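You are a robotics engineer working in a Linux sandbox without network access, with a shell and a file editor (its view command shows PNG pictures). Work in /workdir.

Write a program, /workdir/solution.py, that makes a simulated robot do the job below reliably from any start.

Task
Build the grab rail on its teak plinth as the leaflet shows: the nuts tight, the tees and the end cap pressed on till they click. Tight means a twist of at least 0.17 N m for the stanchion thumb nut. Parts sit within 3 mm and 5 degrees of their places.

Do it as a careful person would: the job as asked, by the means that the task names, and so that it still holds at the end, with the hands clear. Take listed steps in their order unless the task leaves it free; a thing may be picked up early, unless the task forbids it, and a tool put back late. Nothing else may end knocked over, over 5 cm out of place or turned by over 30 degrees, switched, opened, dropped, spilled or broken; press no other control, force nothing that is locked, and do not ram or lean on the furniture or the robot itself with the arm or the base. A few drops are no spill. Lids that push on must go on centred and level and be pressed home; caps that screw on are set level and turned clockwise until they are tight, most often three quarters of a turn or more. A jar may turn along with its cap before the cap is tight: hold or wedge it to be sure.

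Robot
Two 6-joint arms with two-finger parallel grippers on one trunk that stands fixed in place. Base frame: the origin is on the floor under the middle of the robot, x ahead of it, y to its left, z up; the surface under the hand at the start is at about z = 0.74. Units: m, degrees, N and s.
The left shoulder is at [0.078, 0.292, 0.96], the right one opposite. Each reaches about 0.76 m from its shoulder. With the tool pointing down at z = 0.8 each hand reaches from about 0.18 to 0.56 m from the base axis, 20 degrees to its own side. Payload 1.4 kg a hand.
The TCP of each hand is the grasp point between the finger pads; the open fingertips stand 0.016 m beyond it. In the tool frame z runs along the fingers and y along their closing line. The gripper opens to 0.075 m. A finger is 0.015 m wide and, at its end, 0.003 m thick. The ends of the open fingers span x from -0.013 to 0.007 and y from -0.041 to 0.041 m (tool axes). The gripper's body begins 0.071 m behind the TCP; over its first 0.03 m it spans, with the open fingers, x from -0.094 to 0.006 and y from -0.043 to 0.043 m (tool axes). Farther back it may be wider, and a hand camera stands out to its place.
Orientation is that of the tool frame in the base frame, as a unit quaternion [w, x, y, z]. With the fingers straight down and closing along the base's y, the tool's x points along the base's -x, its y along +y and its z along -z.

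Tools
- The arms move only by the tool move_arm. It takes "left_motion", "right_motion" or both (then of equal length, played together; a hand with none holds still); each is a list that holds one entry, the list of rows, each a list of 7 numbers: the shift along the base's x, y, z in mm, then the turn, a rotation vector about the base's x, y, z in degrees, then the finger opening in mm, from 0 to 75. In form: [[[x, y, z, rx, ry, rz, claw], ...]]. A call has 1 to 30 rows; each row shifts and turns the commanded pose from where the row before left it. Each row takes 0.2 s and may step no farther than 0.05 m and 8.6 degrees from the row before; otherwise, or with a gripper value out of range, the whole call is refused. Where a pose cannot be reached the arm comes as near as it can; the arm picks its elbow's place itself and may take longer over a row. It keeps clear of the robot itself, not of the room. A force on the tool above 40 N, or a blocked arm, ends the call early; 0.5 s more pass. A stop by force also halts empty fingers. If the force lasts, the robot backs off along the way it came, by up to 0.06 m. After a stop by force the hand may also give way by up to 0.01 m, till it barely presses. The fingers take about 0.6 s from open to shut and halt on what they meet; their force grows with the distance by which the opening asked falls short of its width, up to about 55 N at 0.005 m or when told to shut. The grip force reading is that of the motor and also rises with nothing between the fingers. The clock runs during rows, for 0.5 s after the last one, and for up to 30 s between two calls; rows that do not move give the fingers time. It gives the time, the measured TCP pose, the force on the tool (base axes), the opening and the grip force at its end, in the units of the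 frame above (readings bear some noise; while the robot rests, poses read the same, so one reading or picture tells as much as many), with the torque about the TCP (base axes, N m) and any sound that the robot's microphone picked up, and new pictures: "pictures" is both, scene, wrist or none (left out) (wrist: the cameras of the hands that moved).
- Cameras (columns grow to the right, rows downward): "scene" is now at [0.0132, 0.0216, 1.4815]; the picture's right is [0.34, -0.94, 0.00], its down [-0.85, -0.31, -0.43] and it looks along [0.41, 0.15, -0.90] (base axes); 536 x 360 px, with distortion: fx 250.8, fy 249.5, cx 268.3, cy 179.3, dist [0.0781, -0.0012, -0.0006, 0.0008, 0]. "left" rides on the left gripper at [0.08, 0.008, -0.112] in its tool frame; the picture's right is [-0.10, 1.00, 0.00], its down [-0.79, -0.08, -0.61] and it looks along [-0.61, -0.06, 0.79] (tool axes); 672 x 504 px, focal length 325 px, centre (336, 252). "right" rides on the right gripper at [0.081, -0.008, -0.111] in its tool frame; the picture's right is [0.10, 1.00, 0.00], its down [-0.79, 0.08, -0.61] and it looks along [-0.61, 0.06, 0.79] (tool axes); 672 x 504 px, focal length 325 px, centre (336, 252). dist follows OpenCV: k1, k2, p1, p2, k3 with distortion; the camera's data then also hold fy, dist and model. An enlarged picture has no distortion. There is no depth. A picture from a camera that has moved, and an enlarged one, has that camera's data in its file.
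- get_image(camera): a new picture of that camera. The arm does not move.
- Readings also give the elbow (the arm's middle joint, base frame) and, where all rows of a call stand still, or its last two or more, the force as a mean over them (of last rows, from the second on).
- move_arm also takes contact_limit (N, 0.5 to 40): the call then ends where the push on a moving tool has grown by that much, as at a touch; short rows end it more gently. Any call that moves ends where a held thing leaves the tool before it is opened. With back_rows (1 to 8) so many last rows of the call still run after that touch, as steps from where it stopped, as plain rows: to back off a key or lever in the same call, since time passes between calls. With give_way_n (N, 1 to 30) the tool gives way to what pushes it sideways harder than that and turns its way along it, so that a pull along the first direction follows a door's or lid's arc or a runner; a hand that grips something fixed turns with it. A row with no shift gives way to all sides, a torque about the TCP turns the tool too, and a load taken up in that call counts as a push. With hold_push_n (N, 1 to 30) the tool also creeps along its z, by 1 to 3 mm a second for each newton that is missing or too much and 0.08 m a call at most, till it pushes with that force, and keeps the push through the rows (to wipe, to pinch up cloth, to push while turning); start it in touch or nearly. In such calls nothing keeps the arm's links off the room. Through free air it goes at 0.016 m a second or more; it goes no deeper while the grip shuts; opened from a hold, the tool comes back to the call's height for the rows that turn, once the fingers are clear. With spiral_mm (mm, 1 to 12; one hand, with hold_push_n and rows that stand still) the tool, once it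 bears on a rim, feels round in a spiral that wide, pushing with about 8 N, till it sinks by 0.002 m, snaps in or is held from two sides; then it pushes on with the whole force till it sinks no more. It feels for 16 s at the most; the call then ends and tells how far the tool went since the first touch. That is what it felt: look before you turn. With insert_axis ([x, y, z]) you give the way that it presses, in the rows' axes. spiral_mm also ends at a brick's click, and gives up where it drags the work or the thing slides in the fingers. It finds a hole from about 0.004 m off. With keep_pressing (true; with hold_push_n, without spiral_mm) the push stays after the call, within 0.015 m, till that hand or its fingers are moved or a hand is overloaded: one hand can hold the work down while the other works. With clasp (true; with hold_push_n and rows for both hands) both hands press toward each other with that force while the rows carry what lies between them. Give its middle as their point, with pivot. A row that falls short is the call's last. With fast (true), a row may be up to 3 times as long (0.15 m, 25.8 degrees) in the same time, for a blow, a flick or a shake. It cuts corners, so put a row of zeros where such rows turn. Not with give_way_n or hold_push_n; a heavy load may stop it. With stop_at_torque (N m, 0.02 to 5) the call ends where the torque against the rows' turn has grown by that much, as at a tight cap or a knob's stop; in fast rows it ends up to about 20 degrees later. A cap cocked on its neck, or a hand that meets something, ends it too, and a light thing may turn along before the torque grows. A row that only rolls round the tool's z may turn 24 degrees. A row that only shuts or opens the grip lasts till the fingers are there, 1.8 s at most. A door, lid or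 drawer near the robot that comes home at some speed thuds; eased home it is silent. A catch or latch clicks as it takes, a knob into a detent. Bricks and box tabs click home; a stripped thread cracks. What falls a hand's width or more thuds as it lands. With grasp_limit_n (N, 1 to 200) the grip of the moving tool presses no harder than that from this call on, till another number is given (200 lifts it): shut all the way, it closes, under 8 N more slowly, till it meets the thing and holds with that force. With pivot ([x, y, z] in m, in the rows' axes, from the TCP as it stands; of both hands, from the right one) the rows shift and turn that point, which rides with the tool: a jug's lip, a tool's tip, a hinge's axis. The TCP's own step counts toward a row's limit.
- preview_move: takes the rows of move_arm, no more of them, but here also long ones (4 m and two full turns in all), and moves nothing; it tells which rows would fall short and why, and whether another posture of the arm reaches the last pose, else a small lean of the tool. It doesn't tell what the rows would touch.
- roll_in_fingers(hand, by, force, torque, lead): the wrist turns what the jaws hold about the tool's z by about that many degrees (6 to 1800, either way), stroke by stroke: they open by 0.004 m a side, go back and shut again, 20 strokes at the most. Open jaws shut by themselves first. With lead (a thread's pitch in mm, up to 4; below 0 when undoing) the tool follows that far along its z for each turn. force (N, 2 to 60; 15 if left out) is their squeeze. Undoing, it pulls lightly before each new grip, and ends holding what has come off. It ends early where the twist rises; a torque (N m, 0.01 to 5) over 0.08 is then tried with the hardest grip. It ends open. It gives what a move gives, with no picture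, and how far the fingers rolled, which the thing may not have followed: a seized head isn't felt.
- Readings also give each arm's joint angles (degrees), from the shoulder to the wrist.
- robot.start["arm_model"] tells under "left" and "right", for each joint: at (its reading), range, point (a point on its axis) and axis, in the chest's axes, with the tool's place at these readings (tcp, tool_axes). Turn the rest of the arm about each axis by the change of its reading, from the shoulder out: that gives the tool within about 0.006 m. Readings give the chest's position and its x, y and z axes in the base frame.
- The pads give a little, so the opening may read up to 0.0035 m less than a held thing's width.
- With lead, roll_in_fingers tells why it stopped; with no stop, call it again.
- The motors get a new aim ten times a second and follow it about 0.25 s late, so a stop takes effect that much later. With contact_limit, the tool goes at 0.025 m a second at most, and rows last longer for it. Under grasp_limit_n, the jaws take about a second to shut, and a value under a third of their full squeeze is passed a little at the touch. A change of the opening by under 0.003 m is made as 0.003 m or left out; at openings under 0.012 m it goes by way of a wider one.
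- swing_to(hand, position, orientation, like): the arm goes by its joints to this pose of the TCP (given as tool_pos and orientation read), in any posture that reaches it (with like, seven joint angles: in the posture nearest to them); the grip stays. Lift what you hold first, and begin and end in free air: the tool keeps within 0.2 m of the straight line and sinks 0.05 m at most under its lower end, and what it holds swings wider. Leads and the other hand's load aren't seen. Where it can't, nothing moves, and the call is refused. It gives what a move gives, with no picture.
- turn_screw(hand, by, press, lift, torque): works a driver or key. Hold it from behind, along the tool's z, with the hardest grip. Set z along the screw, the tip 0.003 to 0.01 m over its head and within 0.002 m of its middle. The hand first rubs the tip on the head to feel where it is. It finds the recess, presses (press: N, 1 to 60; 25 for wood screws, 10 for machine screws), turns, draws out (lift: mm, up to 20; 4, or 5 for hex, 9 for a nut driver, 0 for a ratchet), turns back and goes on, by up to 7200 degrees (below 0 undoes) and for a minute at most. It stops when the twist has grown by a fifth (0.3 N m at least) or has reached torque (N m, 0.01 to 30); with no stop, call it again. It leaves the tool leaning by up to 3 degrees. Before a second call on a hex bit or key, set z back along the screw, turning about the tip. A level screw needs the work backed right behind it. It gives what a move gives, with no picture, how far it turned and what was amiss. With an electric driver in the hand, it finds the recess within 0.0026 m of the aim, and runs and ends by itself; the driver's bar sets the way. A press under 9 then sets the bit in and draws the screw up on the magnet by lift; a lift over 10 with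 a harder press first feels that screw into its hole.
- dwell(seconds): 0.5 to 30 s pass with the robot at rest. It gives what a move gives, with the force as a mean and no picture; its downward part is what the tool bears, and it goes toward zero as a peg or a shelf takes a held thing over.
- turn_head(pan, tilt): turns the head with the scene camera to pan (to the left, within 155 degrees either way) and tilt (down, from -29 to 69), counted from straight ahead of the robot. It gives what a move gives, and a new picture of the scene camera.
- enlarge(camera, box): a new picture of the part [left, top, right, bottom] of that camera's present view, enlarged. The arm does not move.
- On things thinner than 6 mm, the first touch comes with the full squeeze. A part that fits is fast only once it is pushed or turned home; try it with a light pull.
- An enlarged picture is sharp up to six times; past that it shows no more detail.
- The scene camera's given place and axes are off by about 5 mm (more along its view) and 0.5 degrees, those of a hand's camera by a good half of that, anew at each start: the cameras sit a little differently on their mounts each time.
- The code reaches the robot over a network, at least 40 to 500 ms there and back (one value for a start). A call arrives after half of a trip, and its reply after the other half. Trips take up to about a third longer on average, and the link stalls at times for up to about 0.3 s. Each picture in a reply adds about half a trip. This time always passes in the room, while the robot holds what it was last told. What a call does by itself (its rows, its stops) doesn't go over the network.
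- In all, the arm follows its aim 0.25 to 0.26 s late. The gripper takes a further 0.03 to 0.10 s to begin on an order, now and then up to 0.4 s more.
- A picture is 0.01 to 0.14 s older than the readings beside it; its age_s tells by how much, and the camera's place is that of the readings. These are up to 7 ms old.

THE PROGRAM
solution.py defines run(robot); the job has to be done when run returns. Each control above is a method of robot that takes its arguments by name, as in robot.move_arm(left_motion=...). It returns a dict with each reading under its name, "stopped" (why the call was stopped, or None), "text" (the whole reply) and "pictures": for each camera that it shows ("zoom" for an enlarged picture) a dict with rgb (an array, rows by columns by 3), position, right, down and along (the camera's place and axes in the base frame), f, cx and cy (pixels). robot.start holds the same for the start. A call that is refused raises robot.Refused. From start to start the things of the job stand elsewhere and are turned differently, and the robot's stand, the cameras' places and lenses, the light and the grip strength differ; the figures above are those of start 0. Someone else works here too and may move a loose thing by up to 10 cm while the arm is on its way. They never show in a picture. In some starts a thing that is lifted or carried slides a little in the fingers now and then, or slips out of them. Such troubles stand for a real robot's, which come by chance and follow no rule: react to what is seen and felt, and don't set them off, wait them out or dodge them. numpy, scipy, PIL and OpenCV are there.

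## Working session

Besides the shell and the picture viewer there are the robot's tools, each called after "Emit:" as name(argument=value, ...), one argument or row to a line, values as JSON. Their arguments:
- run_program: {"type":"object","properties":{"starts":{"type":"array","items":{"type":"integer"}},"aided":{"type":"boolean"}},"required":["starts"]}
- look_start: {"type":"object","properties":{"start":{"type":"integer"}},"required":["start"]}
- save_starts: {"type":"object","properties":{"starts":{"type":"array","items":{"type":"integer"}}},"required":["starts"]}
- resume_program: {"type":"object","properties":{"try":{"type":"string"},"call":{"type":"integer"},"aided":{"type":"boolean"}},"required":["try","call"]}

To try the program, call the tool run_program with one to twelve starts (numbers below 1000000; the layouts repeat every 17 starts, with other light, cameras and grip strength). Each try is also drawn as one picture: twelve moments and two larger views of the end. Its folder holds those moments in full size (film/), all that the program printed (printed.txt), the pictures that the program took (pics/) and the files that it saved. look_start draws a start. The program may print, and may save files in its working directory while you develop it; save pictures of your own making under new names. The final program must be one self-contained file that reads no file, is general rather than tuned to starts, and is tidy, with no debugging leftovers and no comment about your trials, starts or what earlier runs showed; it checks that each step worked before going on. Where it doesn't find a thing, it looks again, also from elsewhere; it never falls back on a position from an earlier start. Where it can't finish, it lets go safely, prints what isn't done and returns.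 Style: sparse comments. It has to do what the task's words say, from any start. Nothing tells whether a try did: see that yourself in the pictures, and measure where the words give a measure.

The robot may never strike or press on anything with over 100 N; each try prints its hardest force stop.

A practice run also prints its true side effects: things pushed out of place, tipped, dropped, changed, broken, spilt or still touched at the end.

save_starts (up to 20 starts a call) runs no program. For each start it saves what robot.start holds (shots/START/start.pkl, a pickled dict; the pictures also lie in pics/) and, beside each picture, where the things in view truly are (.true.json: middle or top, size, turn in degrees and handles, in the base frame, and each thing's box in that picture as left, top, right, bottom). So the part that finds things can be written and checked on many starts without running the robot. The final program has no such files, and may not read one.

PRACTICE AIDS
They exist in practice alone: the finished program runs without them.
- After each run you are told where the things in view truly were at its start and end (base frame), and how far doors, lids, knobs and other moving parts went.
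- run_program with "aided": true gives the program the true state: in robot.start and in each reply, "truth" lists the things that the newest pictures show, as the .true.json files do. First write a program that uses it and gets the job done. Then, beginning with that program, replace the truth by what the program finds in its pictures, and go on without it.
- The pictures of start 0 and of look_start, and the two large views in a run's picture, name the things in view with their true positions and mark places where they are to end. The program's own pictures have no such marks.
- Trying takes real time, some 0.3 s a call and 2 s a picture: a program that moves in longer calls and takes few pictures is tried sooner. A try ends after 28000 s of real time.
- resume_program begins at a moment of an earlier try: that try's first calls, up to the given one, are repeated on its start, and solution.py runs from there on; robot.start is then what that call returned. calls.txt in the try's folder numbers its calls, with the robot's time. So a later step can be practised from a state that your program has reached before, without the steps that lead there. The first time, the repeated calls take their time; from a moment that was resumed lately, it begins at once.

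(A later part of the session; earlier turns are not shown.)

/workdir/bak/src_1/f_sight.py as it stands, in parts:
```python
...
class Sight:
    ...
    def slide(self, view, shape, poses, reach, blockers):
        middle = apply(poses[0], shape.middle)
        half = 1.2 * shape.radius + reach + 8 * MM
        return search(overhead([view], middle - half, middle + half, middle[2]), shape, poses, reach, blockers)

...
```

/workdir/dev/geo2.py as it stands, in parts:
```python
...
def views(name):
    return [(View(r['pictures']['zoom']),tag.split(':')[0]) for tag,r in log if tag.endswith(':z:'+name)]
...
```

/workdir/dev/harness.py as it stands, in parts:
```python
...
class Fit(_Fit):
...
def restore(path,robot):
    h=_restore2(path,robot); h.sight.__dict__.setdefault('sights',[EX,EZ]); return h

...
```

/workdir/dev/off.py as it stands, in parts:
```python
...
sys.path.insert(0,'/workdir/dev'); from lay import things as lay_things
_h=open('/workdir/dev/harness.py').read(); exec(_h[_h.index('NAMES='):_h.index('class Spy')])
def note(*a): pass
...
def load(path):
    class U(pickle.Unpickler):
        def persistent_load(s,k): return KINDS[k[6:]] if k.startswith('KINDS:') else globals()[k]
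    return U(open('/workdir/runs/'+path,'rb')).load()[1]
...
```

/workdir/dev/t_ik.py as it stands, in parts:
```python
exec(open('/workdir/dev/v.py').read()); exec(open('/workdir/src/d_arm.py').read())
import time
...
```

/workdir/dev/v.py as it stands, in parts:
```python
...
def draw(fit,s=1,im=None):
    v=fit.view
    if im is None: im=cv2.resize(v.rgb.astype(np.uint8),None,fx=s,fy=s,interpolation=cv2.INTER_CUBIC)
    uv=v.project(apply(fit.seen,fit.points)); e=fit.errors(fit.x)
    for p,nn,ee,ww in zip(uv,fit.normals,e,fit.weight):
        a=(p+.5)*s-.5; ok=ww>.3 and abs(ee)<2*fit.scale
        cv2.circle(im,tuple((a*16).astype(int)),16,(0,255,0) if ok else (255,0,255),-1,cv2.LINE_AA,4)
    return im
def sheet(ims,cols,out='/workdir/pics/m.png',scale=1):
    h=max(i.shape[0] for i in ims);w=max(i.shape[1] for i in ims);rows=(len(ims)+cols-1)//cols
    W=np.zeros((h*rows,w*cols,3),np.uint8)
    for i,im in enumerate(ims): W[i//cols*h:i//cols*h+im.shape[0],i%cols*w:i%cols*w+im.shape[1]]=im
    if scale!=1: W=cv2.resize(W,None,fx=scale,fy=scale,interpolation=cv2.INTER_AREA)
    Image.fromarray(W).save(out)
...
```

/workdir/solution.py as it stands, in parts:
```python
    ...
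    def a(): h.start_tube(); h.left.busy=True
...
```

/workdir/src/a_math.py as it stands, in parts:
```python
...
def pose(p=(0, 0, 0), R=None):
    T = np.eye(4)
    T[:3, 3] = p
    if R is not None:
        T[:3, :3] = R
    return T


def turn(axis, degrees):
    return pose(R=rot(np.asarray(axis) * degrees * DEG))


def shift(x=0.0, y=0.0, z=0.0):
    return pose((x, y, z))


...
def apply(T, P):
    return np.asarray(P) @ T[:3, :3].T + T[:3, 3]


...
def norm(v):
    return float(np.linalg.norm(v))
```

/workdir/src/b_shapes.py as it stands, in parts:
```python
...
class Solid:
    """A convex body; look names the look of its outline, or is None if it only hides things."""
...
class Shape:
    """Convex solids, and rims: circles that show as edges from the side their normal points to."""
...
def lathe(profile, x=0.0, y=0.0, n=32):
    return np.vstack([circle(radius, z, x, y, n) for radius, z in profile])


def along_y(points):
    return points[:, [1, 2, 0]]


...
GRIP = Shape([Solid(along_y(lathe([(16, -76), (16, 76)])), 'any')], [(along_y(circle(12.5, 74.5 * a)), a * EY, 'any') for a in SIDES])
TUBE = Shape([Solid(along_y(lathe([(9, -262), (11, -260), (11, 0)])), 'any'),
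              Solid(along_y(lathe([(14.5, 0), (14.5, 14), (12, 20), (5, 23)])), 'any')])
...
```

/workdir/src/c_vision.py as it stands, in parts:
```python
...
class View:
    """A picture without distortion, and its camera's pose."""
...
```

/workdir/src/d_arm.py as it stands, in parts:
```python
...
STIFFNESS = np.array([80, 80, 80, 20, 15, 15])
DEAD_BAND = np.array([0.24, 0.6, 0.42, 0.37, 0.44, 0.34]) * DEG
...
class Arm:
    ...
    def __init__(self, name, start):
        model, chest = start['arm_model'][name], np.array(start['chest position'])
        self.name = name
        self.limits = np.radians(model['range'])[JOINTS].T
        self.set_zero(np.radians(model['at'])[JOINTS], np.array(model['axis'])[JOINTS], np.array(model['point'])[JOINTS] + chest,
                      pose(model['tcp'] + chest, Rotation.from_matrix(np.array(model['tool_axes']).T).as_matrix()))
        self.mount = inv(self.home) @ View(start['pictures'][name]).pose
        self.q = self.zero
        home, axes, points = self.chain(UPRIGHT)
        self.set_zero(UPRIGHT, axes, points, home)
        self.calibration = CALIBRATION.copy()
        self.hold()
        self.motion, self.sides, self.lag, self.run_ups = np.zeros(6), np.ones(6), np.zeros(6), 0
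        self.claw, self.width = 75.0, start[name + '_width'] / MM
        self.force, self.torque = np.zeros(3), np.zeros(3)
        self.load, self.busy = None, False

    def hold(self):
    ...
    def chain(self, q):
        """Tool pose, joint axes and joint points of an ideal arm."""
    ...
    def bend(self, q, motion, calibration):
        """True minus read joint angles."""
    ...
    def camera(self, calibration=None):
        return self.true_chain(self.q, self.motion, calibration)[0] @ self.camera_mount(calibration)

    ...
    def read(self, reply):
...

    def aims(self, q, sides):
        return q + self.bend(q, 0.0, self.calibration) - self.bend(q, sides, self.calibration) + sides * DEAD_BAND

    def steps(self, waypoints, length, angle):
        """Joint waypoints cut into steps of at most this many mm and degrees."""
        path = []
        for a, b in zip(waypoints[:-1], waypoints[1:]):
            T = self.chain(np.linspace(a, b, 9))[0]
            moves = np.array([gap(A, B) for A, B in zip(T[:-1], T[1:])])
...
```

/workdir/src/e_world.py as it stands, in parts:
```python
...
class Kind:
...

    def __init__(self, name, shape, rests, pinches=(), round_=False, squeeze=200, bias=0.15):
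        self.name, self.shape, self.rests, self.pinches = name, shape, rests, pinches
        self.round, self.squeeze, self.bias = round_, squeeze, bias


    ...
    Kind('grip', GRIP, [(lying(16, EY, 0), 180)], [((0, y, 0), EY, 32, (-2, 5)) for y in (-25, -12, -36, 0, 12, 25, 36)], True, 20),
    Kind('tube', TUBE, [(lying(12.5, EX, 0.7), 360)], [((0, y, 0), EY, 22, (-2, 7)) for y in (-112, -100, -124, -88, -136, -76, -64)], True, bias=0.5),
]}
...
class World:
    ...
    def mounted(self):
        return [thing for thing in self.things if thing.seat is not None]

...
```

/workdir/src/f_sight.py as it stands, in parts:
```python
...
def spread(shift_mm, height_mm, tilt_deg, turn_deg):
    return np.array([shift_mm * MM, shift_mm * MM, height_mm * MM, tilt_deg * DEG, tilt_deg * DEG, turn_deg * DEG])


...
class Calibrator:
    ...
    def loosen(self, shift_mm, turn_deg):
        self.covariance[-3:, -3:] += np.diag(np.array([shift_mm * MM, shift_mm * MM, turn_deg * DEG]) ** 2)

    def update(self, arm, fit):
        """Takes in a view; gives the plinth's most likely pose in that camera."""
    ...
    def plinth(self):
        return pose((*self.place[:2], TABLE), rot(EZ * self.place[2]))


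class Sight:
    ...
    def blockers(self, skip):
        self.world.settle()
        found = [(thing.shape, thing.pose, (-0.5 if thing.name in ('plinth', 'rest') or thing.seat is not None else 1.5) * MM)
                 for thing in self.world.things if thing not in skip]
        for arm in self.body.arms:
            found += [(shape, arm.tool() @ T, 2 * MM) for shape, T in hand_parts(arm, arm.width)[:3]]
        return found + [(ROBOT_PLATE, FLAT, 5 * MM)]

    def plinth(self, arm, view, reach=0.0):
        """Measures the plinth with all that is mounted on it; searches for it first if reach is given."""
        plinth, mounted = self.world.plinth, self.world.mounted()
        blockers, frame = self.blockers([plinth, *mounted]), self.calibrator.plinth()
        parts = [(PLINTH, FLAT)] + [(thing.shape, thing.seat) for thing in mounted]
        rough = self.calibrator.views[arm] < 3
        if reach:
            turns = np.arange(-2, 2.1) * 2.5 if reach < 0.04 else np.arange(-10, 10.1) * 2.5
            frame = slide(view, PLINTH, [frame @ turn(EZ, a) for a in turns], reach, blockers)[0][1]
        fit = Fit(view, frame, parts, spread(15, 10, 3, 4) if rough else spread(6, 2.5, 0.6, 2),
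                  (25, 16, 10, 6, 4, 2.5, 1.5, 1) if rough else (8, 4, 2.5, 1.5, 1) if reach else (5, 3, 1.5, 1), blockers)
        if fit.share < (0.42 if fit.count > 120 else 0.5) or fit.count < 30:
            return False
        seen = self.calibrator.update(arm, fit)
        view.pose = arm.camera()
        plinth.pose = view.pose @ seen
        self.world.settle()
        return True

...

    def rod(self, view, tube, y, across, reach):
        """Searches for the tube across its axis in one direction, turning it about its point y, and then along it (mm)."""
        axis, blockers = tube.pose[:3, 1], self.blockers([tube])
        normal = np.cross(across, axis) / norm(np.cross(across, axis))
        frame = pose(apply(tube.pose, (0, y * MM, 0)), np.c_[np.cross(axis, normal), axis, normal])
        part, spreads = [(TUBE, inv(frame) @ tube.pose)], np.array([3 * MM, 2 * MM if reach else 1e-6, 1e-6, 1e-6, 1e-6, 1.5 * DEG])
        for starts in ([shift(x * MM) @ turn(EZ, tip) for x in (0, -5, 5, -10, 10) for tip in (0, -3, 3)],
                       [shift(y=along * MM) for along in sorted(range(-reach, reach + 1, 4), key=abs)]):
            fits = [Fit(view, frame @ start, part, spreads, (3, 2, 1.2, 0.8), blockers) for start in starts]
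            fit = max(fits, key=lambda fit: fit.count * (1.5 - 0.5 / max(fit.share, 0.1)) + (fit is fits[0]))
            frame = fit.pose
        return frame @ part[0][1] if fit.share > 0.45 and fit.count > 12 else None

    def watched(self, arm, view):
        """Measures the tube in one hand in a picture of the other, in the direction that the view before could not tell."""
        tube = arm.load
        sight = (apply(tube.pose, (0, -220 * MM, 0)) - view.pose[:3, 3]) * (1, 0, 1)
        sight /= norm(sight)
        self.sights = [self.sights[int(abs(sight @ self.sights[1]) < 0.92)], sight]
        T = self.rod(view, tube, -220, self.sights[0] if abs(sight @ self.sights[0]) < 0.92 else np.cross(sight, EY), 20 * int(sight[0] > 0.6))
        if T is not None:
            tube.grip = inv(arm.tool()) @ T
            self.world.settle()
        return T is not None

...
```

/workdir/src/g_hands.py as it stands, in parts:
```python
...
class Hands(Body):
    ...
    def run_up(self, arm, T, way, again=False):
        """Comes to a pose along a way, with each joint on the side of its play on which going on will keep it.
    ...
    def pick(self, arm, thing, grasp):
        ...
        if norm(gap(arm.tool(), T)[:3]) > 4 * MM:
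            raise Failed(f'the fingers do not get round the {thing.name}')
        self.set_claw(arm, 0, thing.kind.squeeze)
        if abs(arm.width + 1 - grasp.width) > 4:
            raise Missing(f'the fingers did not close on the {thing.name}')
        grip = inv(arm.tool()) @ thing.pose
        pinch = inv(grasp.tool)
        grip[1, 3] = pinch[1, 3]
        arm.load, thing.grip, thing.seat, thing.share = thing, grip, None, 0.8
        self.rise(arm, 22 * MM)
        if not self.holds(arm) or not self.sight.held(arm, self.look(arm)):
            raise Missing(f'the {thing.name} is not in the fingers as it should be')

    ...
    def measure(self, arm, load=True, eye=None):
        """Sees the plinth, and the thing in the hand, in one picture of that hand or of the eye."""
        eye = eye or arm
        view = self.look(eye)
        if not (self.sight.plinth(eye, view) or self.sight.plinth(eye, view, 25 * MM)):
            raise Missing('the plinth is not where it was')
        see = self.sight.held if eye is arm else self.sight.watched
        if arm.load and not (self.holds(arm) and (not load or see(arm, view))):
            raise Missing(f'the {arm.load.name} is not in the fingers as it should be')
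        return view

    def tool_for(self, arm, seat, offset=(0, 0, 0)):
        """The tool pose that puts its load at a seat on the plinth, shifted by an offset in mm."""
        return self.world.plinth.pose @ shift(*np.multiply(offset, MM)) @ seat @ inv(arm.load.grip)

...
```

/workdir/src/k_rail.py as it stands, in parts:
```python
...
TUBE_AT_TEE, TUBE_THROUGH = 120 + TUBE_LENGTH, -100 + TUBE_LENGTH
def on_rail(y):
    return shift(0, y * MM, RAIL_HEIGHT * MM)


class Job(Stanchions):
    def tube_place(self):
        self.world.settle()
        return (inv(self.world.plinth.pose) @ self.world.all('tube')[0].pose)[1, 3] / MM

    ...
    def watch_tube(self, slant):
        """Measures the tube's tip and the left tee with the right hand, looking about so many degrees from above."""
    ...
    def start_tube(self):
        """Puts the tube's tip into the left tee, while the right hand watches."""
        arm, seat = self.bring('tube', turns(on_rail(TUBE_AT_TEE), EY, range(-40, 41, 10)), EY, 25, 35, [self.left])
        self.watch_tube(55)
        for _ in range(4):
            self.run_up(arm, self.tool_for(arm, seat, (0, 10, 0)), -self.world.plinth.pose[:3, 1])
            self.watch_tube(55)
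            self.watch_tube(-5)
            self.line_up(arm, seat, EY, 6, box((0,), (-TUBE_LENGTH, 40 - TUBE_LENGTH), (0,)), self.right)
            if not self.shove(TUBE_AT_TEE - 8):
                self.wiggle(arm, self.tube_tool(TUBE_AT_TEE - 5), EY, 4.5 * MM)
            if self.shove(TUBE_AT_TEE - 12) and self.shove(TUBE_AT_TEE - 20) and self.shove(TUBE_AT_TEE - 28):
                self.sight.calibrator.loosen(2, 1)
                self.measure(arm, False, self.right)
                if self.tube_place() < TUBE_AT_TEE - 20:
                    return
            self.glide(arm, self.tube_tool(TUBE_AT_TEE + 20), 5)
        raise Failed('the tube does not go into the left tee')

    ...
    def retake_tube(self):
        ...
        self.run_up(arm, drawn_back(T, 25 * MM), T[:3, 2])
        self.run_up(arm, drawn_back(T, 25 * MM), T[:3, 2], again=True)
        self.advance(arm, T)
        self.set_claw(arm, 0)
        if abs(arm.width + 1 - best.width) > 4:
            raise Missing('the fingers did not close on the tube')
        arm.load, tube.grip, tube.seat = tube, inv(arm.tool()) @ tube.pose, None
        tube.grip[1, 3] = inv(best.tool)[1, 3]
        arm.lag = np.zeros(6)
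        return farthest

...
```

```bash
cd /workdir; python3 - <<'E'
p='src/d_arm.py'; s=open(p).read()
s=s.replace("""        self.load, self.busy = None, False
""","""        self.load, self.busy, self.weight = None, False, 0.0
""")
s=s.replace("""    def aims(self, q, sides):
        return q + self.bend(q, 0.0, self.calibration) - self.bend(q, sides, self.calibration) + sides * DEAD_BAND
""","""    def aims(self, q, sides):
        aims = q + self.bend(q, 0.0, self.calibration) - self.bend(q, sides, self.calibration) + sides * DEAD_BAND
        if self.load:
            T, axes, points = self.chain(q)
            lever = (T @ self.load.grip @ np.r_[self.load.shape.middle, 1])[..., None, :3] - points
            aims += self.weight * np.cross(axes, lever)[..., 2] / STIFFNESS
        return aims
""")
open(p,'w').write(s)
p='src/e_world.py'; s=open(p).read()
s=s.replace("squeeze=200, bias=0.15):","squeeze=200, bias=0.15, weight=0.0):").replace("self.round, self.squeeze, self.bias = round_, squeeze, bias","self.round, self.squeeze, self.bias, self.weight = round_, squeeze, bias, weight")
s=s.replace("True, bias=0.5),","True, bias=0.5, weight=3.7),")
open(p,'w').write(s)
p='src/g_hands.py'; s=open(p).read()
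s=s.replace("arm.load, thing.grip, thing.seat, thing.share = thing, grip, None, 0.8","arm.load, arm.weight, thing.grip, thing.seat, thing.share = thing, thing.kind.weight, grip, None, 0.8")
s=s.replace("""        if not (self.sight.plinth(eye, view) or self.sight.plinth(eye, view, 25 * MM)):""","""        if not any(self.sight.plinth(eye, view, reach, eye is arm) for reach in (0, 25 * MM)):""")
open(p,'w').write(s)
p='src/f_sight.py'; s=open(p).read()
s=s.replace('''    def plinth(self, arm, view, reach=0.0):
        """Measures the plinth with all that is mounted on it; searches for it first if reach is given."""''','''    def plinth(self, arm, view, reach=0.0, learn=True):
        """Measures the plinth with all that is mounted on it; searches for it first if reach is given.

        Unless it is to learn from it, it only places the view by the plinth."""''')
s=s.replace("""        seen = self.calibrator.update(arm, fit)
""","""        if not learn:
            view.pose = plinth.pose @ inv(fit.seen)
            return True
        seen = self.calibrator.update(arm, fit)
""")
open(p,'w').write(s)
p='src/k_rail.py'; s=open(p).read()
s=s.replace("""        self.watch_tube(55)
        for _ in range(4):
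            self.run_up(arm, self.tool_for(arm, seat, (0, 10, 0)), -self.world.plinth.pose[:3, 1])
            self.watch_tube(55)
""","""        self.watch_tube(55)
        for _ in range(4):
            self.run_up(arm, self.tool_for(arm, seat, (0, 10, 0)), -self.world.plinth.pose[:3, 1])
            self.watch_tube(55)
""")
s=s.replace("""                self.sight.calibrator.loosen(2, 1)
                self.measure(arm, False, self.right)
                if self.tube_place() < TUBE_AT_TEE - 20:
                    return
""","""                return
""")
s=s.replace("        arm.lag = np.zeros(6)\n","        arm.lag, arm.weight = np.zeros(6), 0.0\n")
open(p,'w').write(s)
p='dev/harness.py'; s=open(p).read()
s=s.replace("h.sight.__dict__.setdefault('sights',[EX,EZ]); return h","h.sight.__dict__.setdefault('sights',[EX,EZ]); [a.__dict__.setdefault('weight',0.) for a in h.arms]; return h")
open(p,'w').write(s)
E
```

```text
(no output)
```

Emit:
resume_program(
  try="036_start1",
  call=629,
  aided=true,
)

```text
start 1: the program crashed; ended at 1387 s after 19 calls; force stops 0; side effects: wj rail is still touched; picture: runs/039_start1/film.png
truly, at the start (base frame, m): teak plinth middle [0.355, 0.025, 0.763], turned -90.0 degrees; stanchion pad middle [0.345, 0.222, 0.744], turned -91.0 degrees; rail stanchion middle [0.341, 0.292, 0.773], turned -84.0 degrees; stanchion pad middle [0.324, -0.204, 0.744], turned -103.0 degrees; rail stanchion middle [0.338, -0.282, 0.773], turned -93.0 degrees; leather grip middle [0.532, 0.015, 0.769], turned 176.0 degrees; grab rail tube middle [0.475, 0.027, 0.764], turned 176.0 degrees; tee fitting middle [0.57, 0.338, 0.755], turned 41.0 degrees; tee fitting middle [0.445, -0.162, 0.755], turned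 -105.0 degrees; stanchion thumb nut middle [0.445, 0.344, 0.747], turned -58.0 degrees; stanchion thumb nut middle [0.653, 0.214, 0.747], turned -174.0 degrees; stanchion thumb nut middle [0.565, -0.311, 0.747], turned 158.0 degrees; stanchion thumb nut middle [0.548, -0.124, 0.747], turned -65.0 degrees; rail end cap middle [0.442, -0.264, 0.753], turned 65.0 degrees; tube rest middle [0.504, 0.017, 0.755], turned -94.0 degrees; teal vinyl pleat middle [0.29, -0.418, 0.756], turned 0.0 degrees
truly, at the end (base frame, m): teak plinth middle [0.355, 0.025, 0.763], turned -90.0 degrees; stanchion pad middle [0.354, 0.125, 0.767], turned -90.0 degrees; rail stanchion middle [0.354, 0.125, 0.804], turned -90.0 degrees; stanchion pad middle [0.354, -0.074, 0.767], turned -90.0 degrees; rail stanchion middle [0.354, -0.074, 0.804], turned -90.0 degrees; leather grip middle [0.534, 0.014, 0.769], turned 176.0 degrees; grab rail tube middle [0.358, 0.297, 0.853], turned 0.0 degrees; tee fitting middle [0.354, 0.125, 0.842], turned 90.0 degrees; tee fitting middle [0.355, -0.073, 0.842], turned 91.0 degrees; stanchion thumb nut middle [0.405, 0.125, 0.782], turned -111.0 degrees; stanchion thumb nut middle [0.305, 0.125, 0.782], turned 137.0 degrees; stanchion thumb nut middle [0.405, -0.075, 0.782], turned -137.0 degrees; stanchion thumb nut middle [0.305, -0.075, 0.782], turned -77.0 degrees; tube rest middle [0.505, 0.016, 0.755], turned -94.0 degrees; grab rail leaflet middle [0.693, -0.063, 0.873], turned -90.0 degrees
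Traceback (most recent call last):
  File "solution.py", line 10, in run
    staged(h,[('started',a),('grip',h.hold_grip),('tube',h.push_tube),('cap',h.set_cap),('end',z)])
    ~~~~~~^^^^^^^^^^^^^^^^^^^^^^^^^^^^^^^^^^^^^^^^^^^^^^^^^^^^^^^^^^^^^^^^^^^^^^^^^^^^^^^^^^^^^^^^^
  File "/workdir/dev/harness.py", line 102, in staged
    for name,f in steps: f(); checkpoint(h,name)
                         ~^^
  File "solution.py", line 5, in a
    def a(): h.start_tube(); h.left.busy=True
             ~~~~~~~~~~~~^^
  File "/workdir/src/k_rail.py", line 42, in start_tube
    self.watch_tube(-5)
    ~~~~~~~~~~~~~~~^^^^
  File "/workdir/src/k_rail.py", line 33, in watch_tube
    self.measure(self.left, eye=eye)
    ~~~~~~~~~~~~^^^^^^^^^^^^^^^^^^^^
  File "/workdir/dev/harness.py", line 63, in _m
    v=_measure(h,arm,*a,**k); P=nearest_truth(h.world.plinth)
  File "/workdir/src/g_hands.py", line 240, in measure
    raise Missing(f'the {arm.load.name} is not in the fingers as it should be')
<run_path>.Missing: the tube is not in the fingers as it should be
```

```bash
cd /workdir; grep -v "fit tube" runs/039_start1/notes.txt; grep "fit tube" runs/039_start1/notes.txt | tail -16 | cut -c1-60 | tr '\n' ' '; cat > /tmp/a4.py <<'E'
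exec(open('/workdir/dev/off.py').read())
np.set_printoptions(precision=1,suppress=True,linewidth=200)
def pic(f):
    d=json.load(open(f+'.json')); d['rgb']=np.array(Image.open(f+'.png'))[...,:3]; return View(d)
h=load('039_start1/ck_fail.pkl'); v=pic(sorted(glob.glob('/workdir/runs/039_start1/pics/*right.png'))[-1][:-4]); a=h.right; w=h.world
v.pose=a.camera(); h.sight.plinth(a,v,0,False); tube=h.left.load
print(gap(w.plinth.pose@on_rail(TUBE_AT_TEE)@shift(y=-.262),tube.pose@shift(y=-.262))/UNITS,h.sight.sights)
blk=h.sight.blockers([w.plinth,*w.mounted()])
f=Fit(v,w.plinth.pose,[(PLINTH,FLAT)]+[(t.shape,t.seat) for t in w.mounted()],[1e-6]*6,(1,),blk)
im=draw(f,4)
f=Fit(v,tube.pose,[(TUBE,FLAT)],[1e-6]*6,(.8,),h.sight.blockers([tube])); im=draw(f,4,im); print(f.share)
sheet([np.rot90(im[0:1200,1000:1700])],1)
E
python3 /tmp/a4.py
```

```text
[635 1360s]    run 1 [-0.6  0.5 -0.2] [ -3.  11. -28. -10. -10.   1.]
[637 1364s] pick tube [-0.1 -1.5  1.9] [ 0.5 -1.   1.5] [ 37.3  65.5  50.3  61.9  90.  -58.3]
[643 1376s]    fit plinth share 0.63 n 277 [ 4.2 -0.3 -0.9] [ 0.9 -0.2 -0.3]
[643 1376s]    TRUTH left tube rel [-4.4  0.4 -1.7] plinth [-10.6   2.5   3.1] yaw -91
[644 1380s]    run 1 [0.1 0.  0.2] [ 2. 19. 20. 29.  2.  0.]
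[646 1381s]    fit plinth share 0.63 n 280 [ 6.  -1.1 -1.8] [ 0.7 -0.1  0.2]
[646 1381s]    TRUTH left tube rel [-4.1 -0.4  3.1] plinth [-10.6   2.5   3.1] yaw -90
[648 1386s]    fit plinth share 0.40 n 164 [-1.3  1.3  0.1] [ 0.2  0.2 -0.6]
[648 1386s]    fit plinth share 0.76 n 313 [-1.5 -2.   0.8] [ 0.   0.3 -0.4]
[648 1386s] CHECKPOINT fail 648
[648 1386s]    fit tube share 0.43 n 16 [-1.7  0.  -0. ] [ 0 [648 1386s]    fit tube share 0.39 n 14 [-0.1  0.  -0. ] [ 0 [648 1386s]    fit tube share 0.26 n 10 [-1.  0. -0.] [ 0.   [648 1386s]    fit tube share 0.45 n 17 [3.1 0.  0. ] [ 0.   [648 1386s]    fit tube share 0.31 n 11 [0.6 0.  0. ] [ 0.   [648 1386s]    fit tube share 0.28 n 10 [ 1.7 -0.   0. ] [-0 [648 1386s]    fit tube share 0.39 n 14 [-2.3  0.  -0. ] [ 0 [648 1386s]    fit tube share 0.27 n 10 [ 1. -0.  0.] [ 0.   [648 1386s]    fit tube share 0.46 n 17 [-0.8  0.  -0. ] [ 0 [648 1386s]    fit tube share 0.39 n 15 [ 0.2 -0.  -0. ] [ 0 [648 1386s]    fit tube share 0.18 n 7 [ 0.9 -0.   0. ] [-0. [648 1386s]    fit tube share 0.22 n 8 [-1.5 -0.  -0. ] [ 0. [648 1386s]    fit tube share 0.29 n 11 [1.5 0.  0. ] [-0.   [648 1386s]    fit tube share 0.17 n 6 [-0.9 -0.  -0. ] [-0. [648 1386s]    fit tube share 0.16 n 6 [1.4 0.  0. ] [ 0.  - [648 1386s]    fit tube share 0.44 n 16 [-0.1  0.  -0. ] [ 0 [  0.3   9.7   2.2   1.2 -20.3  -0.3] [array([ 0.7,  0. , -0.7]), array([ 0.1,  0. , -1. ])]
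0.35527128089840215
```

View /workdir/pics/m.png

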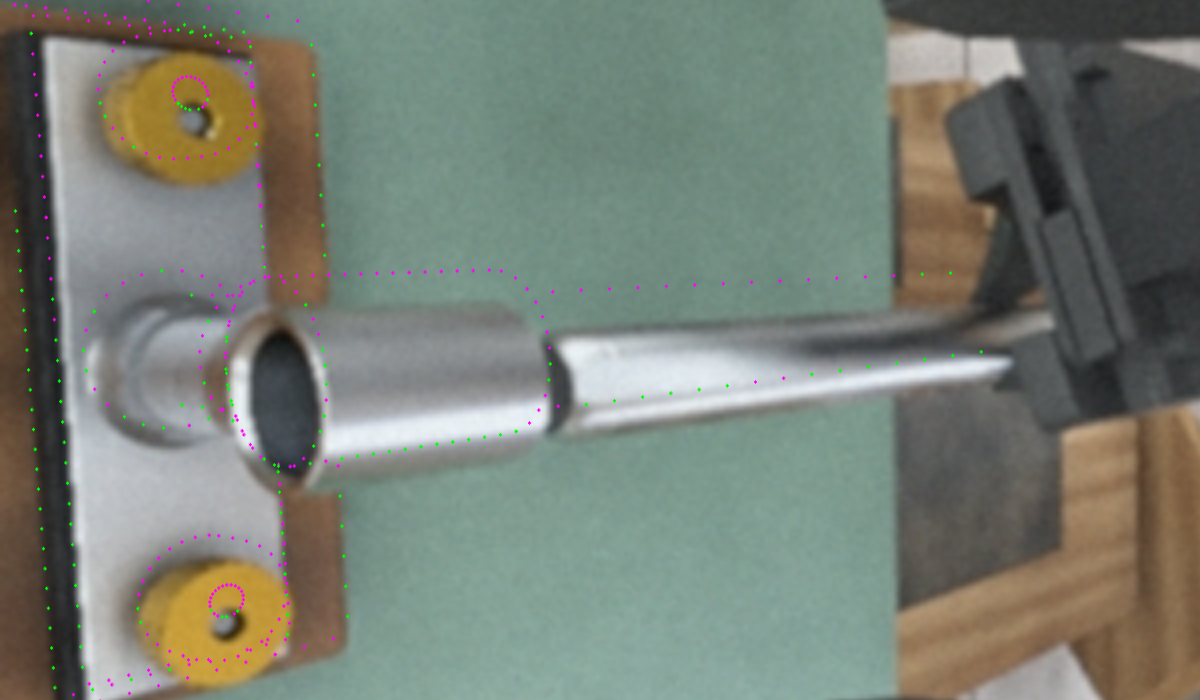

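```bash
cd /workdir; python3 - <<'E'
p='src/f_sight.py'; s=open(p).read()
a=s.index("    def plinth(self, arm, view, reach"); b=s.index("        if not learn:")
s=s[:a]+'''    def plinth(self, arm, view, reach=25 * MM, learn=True):
        """Measures the plinth with all that is mounted on it, searching within reach if it is not where it was.

        Unless it is to learn from it, it only places the view by the plinth."""
        plinth, mounted = self.world.plinth, self.world.mounted()
        blockers, frame = self.blockers([plinth, *mounted]), self.calibrator.plinth()
        parts = [(PLINTH, FLAT)] + [(thing.shape, thing.seat) for thing in mounted]
        rough = self.calibrator.views[arm] < 3
        spreads = spread(15, 10, 3, 4) if rough else spread(6, 2.5, 0.6, 2)
        fit = None if rough else Fit(view, frame, parts, spreads, (5, 3, 1.5, 1), blockers)
        if rough or fit.share < 0.62:
            frame = slide(view, PLINTH, [frame @ turn(EZ, a) for a in np.arange(-5, 6, 2.5)], reach, blockers)[0][1]
            other = Fit(view, frame, parts, spreads, (25, 16, 10, 6, 4, 2.5, 1.5, 1) if rough else (8, 4, 2.5, 1.5, 1), blockers)
            fit = other if rough or other.share > fit.share else fit
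        if fit.share < (0.42 if fit.count > 120 else 0.5) or fit.count < 30:
            return False
'''+s[b:]
open(p,'w').write(s)
p='src/g_hands.py'; s=open(p).read()
s=s.replace("if not any(self.sight.plinth(eye, view, reach, eye is arm) for reach in (0, 25 * MM)):","if not self.sight.plinth(eye, view, learn=eye is arm):")
open(p,'w').write(s)
E
grep -n "sight.plinth" src/*.py; sed -i 's/h.sight.plinth(a,v,0,False)/h.sight.plinth(a,v,learn=False)/' /tmp/a4.py; python3 /tmp/a4.py
```

```text
src/g_hands.py:126:                self.sight.plinth(arm, self.look(arm), 35 * MM)
src/g_hands.py:236:        if not self.sight.plinth(eye, view, learn=eye is arm):
src/j_job.py:164:                self.sight.plinth(arm, self.look(arm))
src/k_rail.py:111:        self.sight.plinth(arm, view)
[  0.3   9.7   2.2   1.2 -20.3  -0.3] [array([ 0.7,  0. , -0.7]), array([ 0.1,  0. , -1. ])]
0.21621621621621623
```

View /workdir/pics/m.png

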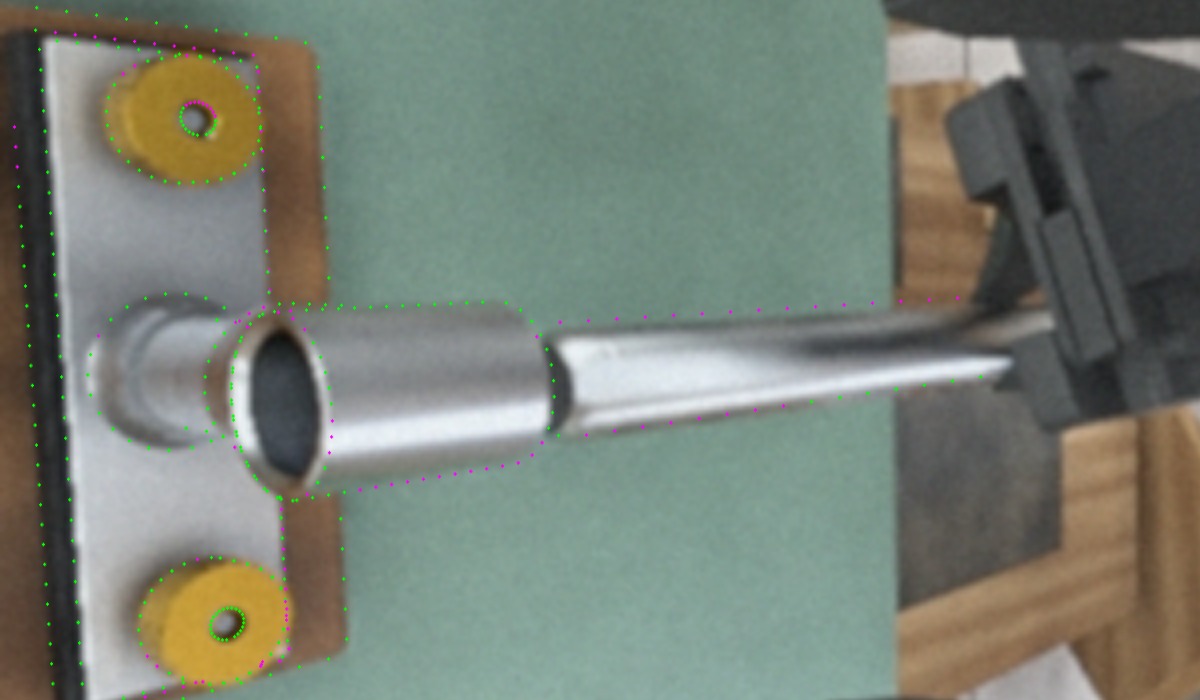

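```bash
cd /workdir; python3 - <<'E'
p='src/f_sight.py'; s=open(p).read()
a=s.index("    def rod("); b=s.index("    def watched(")
s=s[:a]+'''    def rod(self, view, tube, y, across, reach):
        """Searches for the tube across its axis in one direction, turning it about its point y, and then along it (mm)."""
        axis, blockers = tube.pose[:3, 1], self.blockers([tube])
        normal = np.cross(across, axis) / norm(np.cross(across, axis))
        frame = pose(apply(tube.pose, (0, y * MM, 0)), np.c_[np.cross(axis, normal), axis, normal])
        seat, spreads = inv(frame) @ tube.pose, np.array([3 * MM, 2 * MM if reach else 1e-6, 1e-6, 1e-6, 1e-6, 1.5 * DEG])

        def best(starts, shapes):
            fits = [Fit(view, frame @ start, [(shape, seat)], spreads, (3, 2, 1.2, 0.8), blockers) for shape in shapes for start in starts]
            return max(fits, key=lambda fit: fit.count * (1.5 - 0.5 / max(fit.share, 0.1)) + (fit is fits[0]))

        fit = best([shift(x * MM) @ turn(EZ, tip) for x in (0, -4, 4, -8, 8, -12, 12) for tip in (0, -3, 3)], TUBE_LOOKS)
        frame = fit.pose
        fit = best([shift(y=along * MM) for along in sorted(range(-reach, reach + 1, 4), key=abs)], [fit.parts[0][0]])
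        return fit.pose @ seat if fit.share > 0.45 and fit.count > 12 else None

'''+s[b:]
open(p,'w').write(s)
p='src/b_shapes.py'; s=open(p).read()
a=s.index("TUBE = Shape("); b=s.index("REST = ")
s=s[:a]+'''# The tube's flanks mirror the table, so that it may look thinner than it is.
TUBE_LOOKS = [Shape([Solid(along_y(lathe([(9, -262), (11 - less, -260), (11 - less, 0)])), 'any'),
                     Solid(along_y(lathe([(14.5 - less, 0), (14.5 - less, 14), (12, 20), (5, 23)])), 'any')]) for less in (0, 1, 2)]
TUBE = TUBE_LOOKS[0]
'''+s[b:]
open(p,'w').write(s)
E
cat > /tmp/a4.py <<'E'
exec(open('/workdir/dev/off.py').read())
np.set_printoptions(precision=1,suppress=True,linewidth=200)
def pic(f):
    d=json.load(open(f+'.json')); d['rgb']=np.array(Image.open(f+'.png'))[...,:3]; return View(d)
ims=[]
_F=Fit
for r in ('038','039'):
    h=load(r+'_start1/ck_fail.pkl'); v=pic(sorted(glob.glob(f'/workdir/runs/{r}_start1/pics/*right.png'))[-1][:-4]); a=h.right; w=h.world
    v.pose=a.camera(); h.sight.plinth(a,v,learn=False); tube=h.left.load; L=[]
    def Fit(*a): L.append(_F(*a)); return L[-1]
    t0=time.time(); print(h.sight.watched(h.left,v),time.time()-t0); Fit=_F
    print(gap(w.plinth.pose@on_rail(TUBE_AT_TEE)@shift(y=-.262),tube.pose@shift(y=-.262))/UNITS,TUBE_LOOKS.index(L[-1].parts[0][0]),L[-1].share,[round(max(f.share for f in L[k*21:k*21+21]),2) for k in range(3)])
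    ims.append(np.rot90(draw(L[-1],3)[0:900,760:1300]))
sheet(ims,2,scale=.8)
E
python3 /tmp/a4.py
```

```text
True 0.8344957828521729
[ -4.5   7.2  -7.5   0.9 -17.9  -0.2] 2 0.7647058823529411 [0.47, 0.65, 0.82]
True 0.8583073616027832
[  1.5   9.8   1.1   1.3 -20.3  -0.1] 2 0.7636939672487123 [0.47, 0.64, 0.79]
```

View /workdir/pics/m.png

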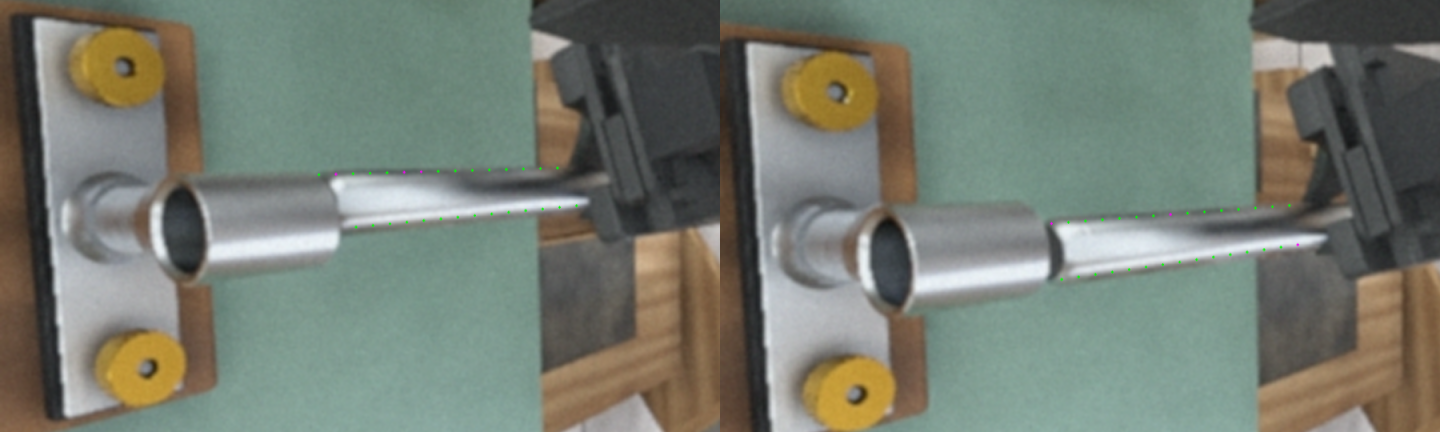

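```bash
cd /workdir; sed -i 's/for tip in (0, -3, 3)\], TUBE_LOOKS)/for tip in (0, -3, 3)], [TUBE] if reach else TUBE_LOOKS)/' src/f_sight.py; grep -c "if reach else TUBE_LOOKS" src/f_sight.py
```

```text
1
```

Emit:
resume_program(
  try="036_start1",
  call=629,
  aided=true,
)

```text
start 1: the program crashed; ended at 1379 s after 15 calls; force stops 0; side effects: wj rail is still touched; picture: runs/040_start1/film.png
truly, at the start (base frame, m): teak plinth middle [0.355, 0.025, 0.763], turned -90.0 degrees; stanchion pad middle [0.345, 0.222, 0.744], turned -91.0 degrees; rail stanchion middle [0.341, 0.292, 0.773], turned -84.0 degrees; stanchion pad middle [0.324, -0.204, 0.744], turned -103.0 degrees; rail stanchion middle [0.338, -0.282, 0.773], turned -93.0 degrees; leather grip middle [0.532, 0.015, 0.769], turned 176.0 degrees; grab rail tube middle [0.475, 0.027, 0.764], turned 176.0 degrees; tee fitting middle [0.57, 0.338, 0.755], turned 41.0 degrees; tee fitting middle [0.445, -0.162, 0.755], turned -105.0 degrees; stanchion thumb nut middle [0.445, 0.344, 0.747], turned -58.0 degrees; stanchion thumb nut middle [0.653, 0.214, 0.747], turned -174.0 degrees; stanchion thumb nut middle [0.565, -0.311, 0.747], turned 158.0 degrees; stanchion thumb nut middle [0.548, -0.124, 0.747], turned -65.0 degrees; rail end cap middle [0.442, -0.264, 0.753], turned 65.0 degrees; tube rest middle [0.504, 0.017, 0.755], turned -94.0 degrees; teal vinyl pleat middle [0.29, -0.418, 0.756], turned 0.0 degrees
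truly, at the end (base frame, m): teak plinth middle [0.355, 0.025, 0.763], turned -90.0 degrees; stanchion pad middle [0.354, 0.125, 0.767], turned -90.0 degrees; rail stanchion middle [0.354, 0.125, 0.804], turned -90.0 degrees; stanchion pad middle [0.354, -0.074, 0.767], turned -90.0 degrees; rail stanchion middle [0.354, -0.074, 0.804], turned -90.0 degrees; leather grip middle [0.533, 0.014, 0.769], turned 176.0 degrees; grab rail tube middle [0.358, 0.313, 0.854], turned -26.0 degrees; tee fitting middle [0.354, 0.125, 0.842], turned 90.0 degrees; tee fitting middle [0.355, -0.073, 0.842], turned 91.0 degrees; stanchion thumb nut middle [0.405, 0.125, 0.782], turned -111.0 degrees; stanchion thumb nut middle [0.305, 0.125, 0.782], turned 137.0 degrees; stanchion thumb nut middle [0.305, -0.075, 0.782], turned -77.0 degrees; tube rest middle [0.505, 0.017, 0.755], turned -94.0 degrees; grab rail leaflet middle [0.693, -0.063, 0.873], turned -90.0 degrees
Traceback (most recent call last):
  File "solution.py", line 10, in run
    staged(h,[('started',a),('grip',h.hold_grip),('tube',h.push_tube),('cap',h.set_cap),('end',z)])
    ~~~~~~^^^^^^^^^^^^^^^^^^^^^^^^^^^^^^^^^^^^^^^^^^^^^^^^^^^^^^^^^^^^^^^^^^^^^^^^^^^^^^^^^^^^^^^^^
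  File "/workdir/dev/harness.py", line 102, in staged
    for name,f in steps: f(); checkpoint(h,name)
                         ~^^
  File "solution.py", line 5, in a
    def a(): h.start_tube(); h.left.busy=True
             ~~~~~~~~~~~~^^
  File "/workdir/src/k_rail.py", line 38, in start_tube
    self.watch_tube(55)
    ~~~~~~~~~~~~~~~^^^^
  File "/workdir/src/k_rail.py", line 33, in watch_tube
    self.measure(self.left, eye=eye)
    ~~~~~~~~~~~~^^^^^^^^^^^^^^^^^^^^
  File "/workdir/dev/harness.py", line 63, in _m
    v=_measure(h,arm,*a,**k); P=nearest_truth(h.world.plinth)
  File "/workdir/src/g_hands.py", line 240, in measure
    raise Missing(f'the {arm.load.name} is not in the fingers as it should be')
<run_path>.Missing: the tube is not in the fingers as it should be
```

```bash
cd /workdir; grep -v "fit tube" runs/040_start1/notes.txt | cut -c1-190
```

```text
[635 1360s]    run 1 [0.3 0.4 2.6] [11. 20. 25. 40. 18. 22.]
[637 1363s]    run 2 [-1.3  0.4 -3.9] [ -7.  -5. -82. -69.  -2.   5.]
[638 1366s] pick tube [-0.5 -1.4  1.5] [-2.2  1.4  0.9] [ 37.3  65.6  50.2  62.   90.  -58. ]
[644 1378s]    fit plinth share 0.74 n 168 [ 4.7 -0.4 -1.4] [ 0.5  0.  -0.4]
[644 1378s] CHECKPOINT fail 644
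```

```bash
cd /workdir; grep "64[0-4] " runs/040_start1/notes.txt | cut -c1-90 | head -50;  cat > /tmp/a5.py <<'E'
exec(open('/workdir/dev/off.py').read())
np.set_printoptions(precision=1,suppress=True,linewidth=200)
def pic(f):
    d=json.load(open(f+'.json')); d['rgb']=np.array(Image.open(f+'.png'))[...,:3]; return View(d)
r=sys.argv[1]
h=load(r+'/ck_fail.pkl'); v=pic(sorted(glob.glob(f'/workdir/runs/{r}/pics/*right.png'))[-1][:-4]); a=h.right; w=h.world
v.pose=a.camera(); h.sight.plinth(a,v,learn=False); tube=h.left.load
print(gap(w.plinth.pose@on_rail(TUBE_AT_TEE)@shift(y=-.262),tube.pose@shift(y=-.262))/UNITS,h.sight.sights)
f=Fit(v,tube.pose,[(TUBE,FLAT)],[1e-6]*6,(.8,),h.sight.blockers([tube])); im=draw(f,2); print(f.share)
sheet([im],1)
E
python3 /tmp/a5.py 040_start1
```

```text
[641 1368s]    fit tube share 0.53 n 34 [-0.1  0.4  0.7] [ 0.  -0.9  0.9]
[641 1368s]    fit tube share 0.54 n 38 [-0.2 -1.1 -2. ] [ 0.   3.5 -0.4]
[641 1368s]    fit tube share 0.48 n 31 [-0.   0.1  0.7] [ 0.  -3.5  1.7]
[641 1368s]    fit tube share 0.59 n 49 [ 0.3 -2.6 -3.1] [ 0.  -2.3  1.5]
[641 1368s]    fit tube share 0.44 n 32 [-0.1 -0.8  2. ] [ 0.  -7.7  2.4]
[641 1368s]    fit tube share 0.52 n 36 [ 0.1 -0.7  0.4] [ 0.  -1.8  2.1]
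[641 1368s]    fit tube share 0.55 n 39 [-0.  -1.  -1.1] [ 0.  -0.7 -0.4]
[641 1368s]    fit tube share 0.55 n 39 [-0.1  1.2  0.6] [-0.  -3.1  1.1]
[641 1368s]    fit tube share 0.55 n 36 [-0.   1.   0.3] [-0.  -1.   0.5]
[641 1368s]    fit tube share 0.47 n 34 [-0.2 -1.  -2.6] [ 0.   1.9 -0.4]
[641 1368s]    fit tube share 0.56 n 40 [-0.1 -1.  -0.8] [ 0.   4.4 -0.6]
[641 1368s]    fit tube share 0.54 n 37 [-0.1  0.   1.4] [ 0.  -4.9  1.7]
[641 1368s]    fit tube share 0.52 n 37 [-0.1 -1.1  1.3] [ 0.  -2.2 -0.4]
[641 1368s]    fit tube share 0.57 n 41 [ 0.  -0.2  0.3] [0.  1.2 1.2]
[641 1368s]    fit tube share 0.50 n 36 [ 0.1 -0.7  0.9] [ 0.  -1.9  2.4]
[641 1368s]    fit tube share 0.55 n 39 [-0.  -1.1 -1.7] [ 0.  -0.4 -0.3]
[641 1368s]    fit tube share 0.59 n 42 [-0.1  1.5  0.2] [-0.  -4.3  0.9]
[641 1368s]    fit tube share 0.53 n 34 [-0.  1.  1.] [ 0.  -1.2  0.5]
[641 1368s]    fit tube share 0.45 n 33 [-0.1 -0.8 -1.2] [ 0.   3.6 -0.7]
[641 1368s]    fit tube share 0.56 n 40 [-0.1 -1.  -0.5] [ 0.   5.1 -0.6]
[641 1368s]    fit tube share 0.54 n 35 [-0.1  0.4  1.3] [ 0.  -4.2  1.8]
[641 1368s]    fit tube share 0.59 n 41 [-0.  -1.1  0.7] [ 0.  -1.8 -0.4]
[641 1368s]    fit tube share 0.44 n 32 [ 0.  -1.1  2.4] [ 0.  -2.9  1.2]
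[641 1368s]    fit tube share 0.48 n 34 [ 0.1 -0.5  1.2] [ 0.  -2.1  2.4]
[641 1368s]    fit tube share 0.56 n 40 [-0.1 -1.1 -2. ] [ 0.  -0.3 -0.4]
[641 1368s]    fit tube share 0.57 n 41 [-0.2  1.5  0.4] [-0.  -4.5  0.9]
[641 1368s]    fit tube share 0.53 n 38 [ 0.1 -0.7 -0.4] [0.  0.6 2.6]
[641 1368s]    fit tube share 0.44 n 33 [-0.1 -0.8 -1.1] [ 0.   4.  -0.7]
[644 1378s]    fit plinth share 0.74 n 168 [ 4.7 -0.4 -1.4] [ 0.5  0.  -0.4]
[644 1378s]    fit tube share 0.22 n 17 [-0.8  0.2  0. ] [ 0.  -0.  -0.4]
[644 1378s]    fit tube share 0.27 n 19 [ 1.4  0.1 -0. ] [0.  0.  0.6]
[644 1378s]    fit tube share 0.20 n 17 [-0. -0. -0.] [ 0.  -0.   0.3]
[644 1378s]    fit tube share 0.19 n 16 [ 0.3 -0.1 -0. ] [0.  0.  0.5]
[644 1378s]    fit tube share 0.23 n 18 [ 1.   0.1 -0. ] [0.  0.  0.7]
[644 1378s]    fit tube share 0.28 n 24 [ 1.6 -0.2 -0. ] [-0.   0.   0.6]
[644 1378s]    fit tube share 0.27 n 20 [-0.5  0.2  0. ] [ 0.  -0.  -0.2]
[644 1378s]    fit tube share 0.18 n 12 [0.1 0.3 0. ] [-0.   0.   0.1]
[644 1378s]    fit tube share 0.18 n 14 [-0.1  0.2  0. ] [ 0.  -0.  -0.5]
[644 1378s]    fit tube share 0.26 n 21 [ 0.1 -0.  -0. ] [-0.   0.  -0.7]
[644 1378s]    fit tube share 0.20 n 16 [0.  0.2 0. ] [0.  0.  0.3]
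[644 1378s]    fit tube share 0.19 n 17 [-0.1  0.1  0. ] [-0.   0.  -0.7]
[644 1378s]    fit tube share 0.24 n 17 [ 0.4 -0.4  0. ] [0.  0.  0.7]
[644 1378s]    fit tube share 0.19 n 12 [-1.1 -0.   0. ] [-0.  -0.  -0.4]
[644 1378s]    fit tube share 0.28 n 22 [ 0.2 -0.4  0. ] [ 0.  -0.   0.6]
[644 1378s]    fit tube share 0.18 n 16 [-0.9 -0.2 -0. ] [-0.   0.   0.3]
[644 1378s]    fit tube share 0.20 n 16 [ 1.2 -0.  -0. ] [0.  0.  0.6]
[644 1378s]    fit tube share 0.20 n 19 [-0.3  0.   0. ] [0.  0.  0.2]
[644 1378s]    fit tube share 0.23 n 16 [ 0.8 -0.  -0. ] [-0.   0.   0.3]
[644 1378s]    fit tube share 0.37 n 22 [-0.1  0.3  0. ] [0.  0.  0.3]
[644 1378s]    fit tube share 0.44 n 33 [0.5 1.9 0. ] [-0.  -0.   1.4]
[  0.1  24.9   3.   -0.3 -20.3  -0.2] [array([0., 0., 1.]), array([ 0.8,  0. , -0.5])]
0.1891526398190026
```

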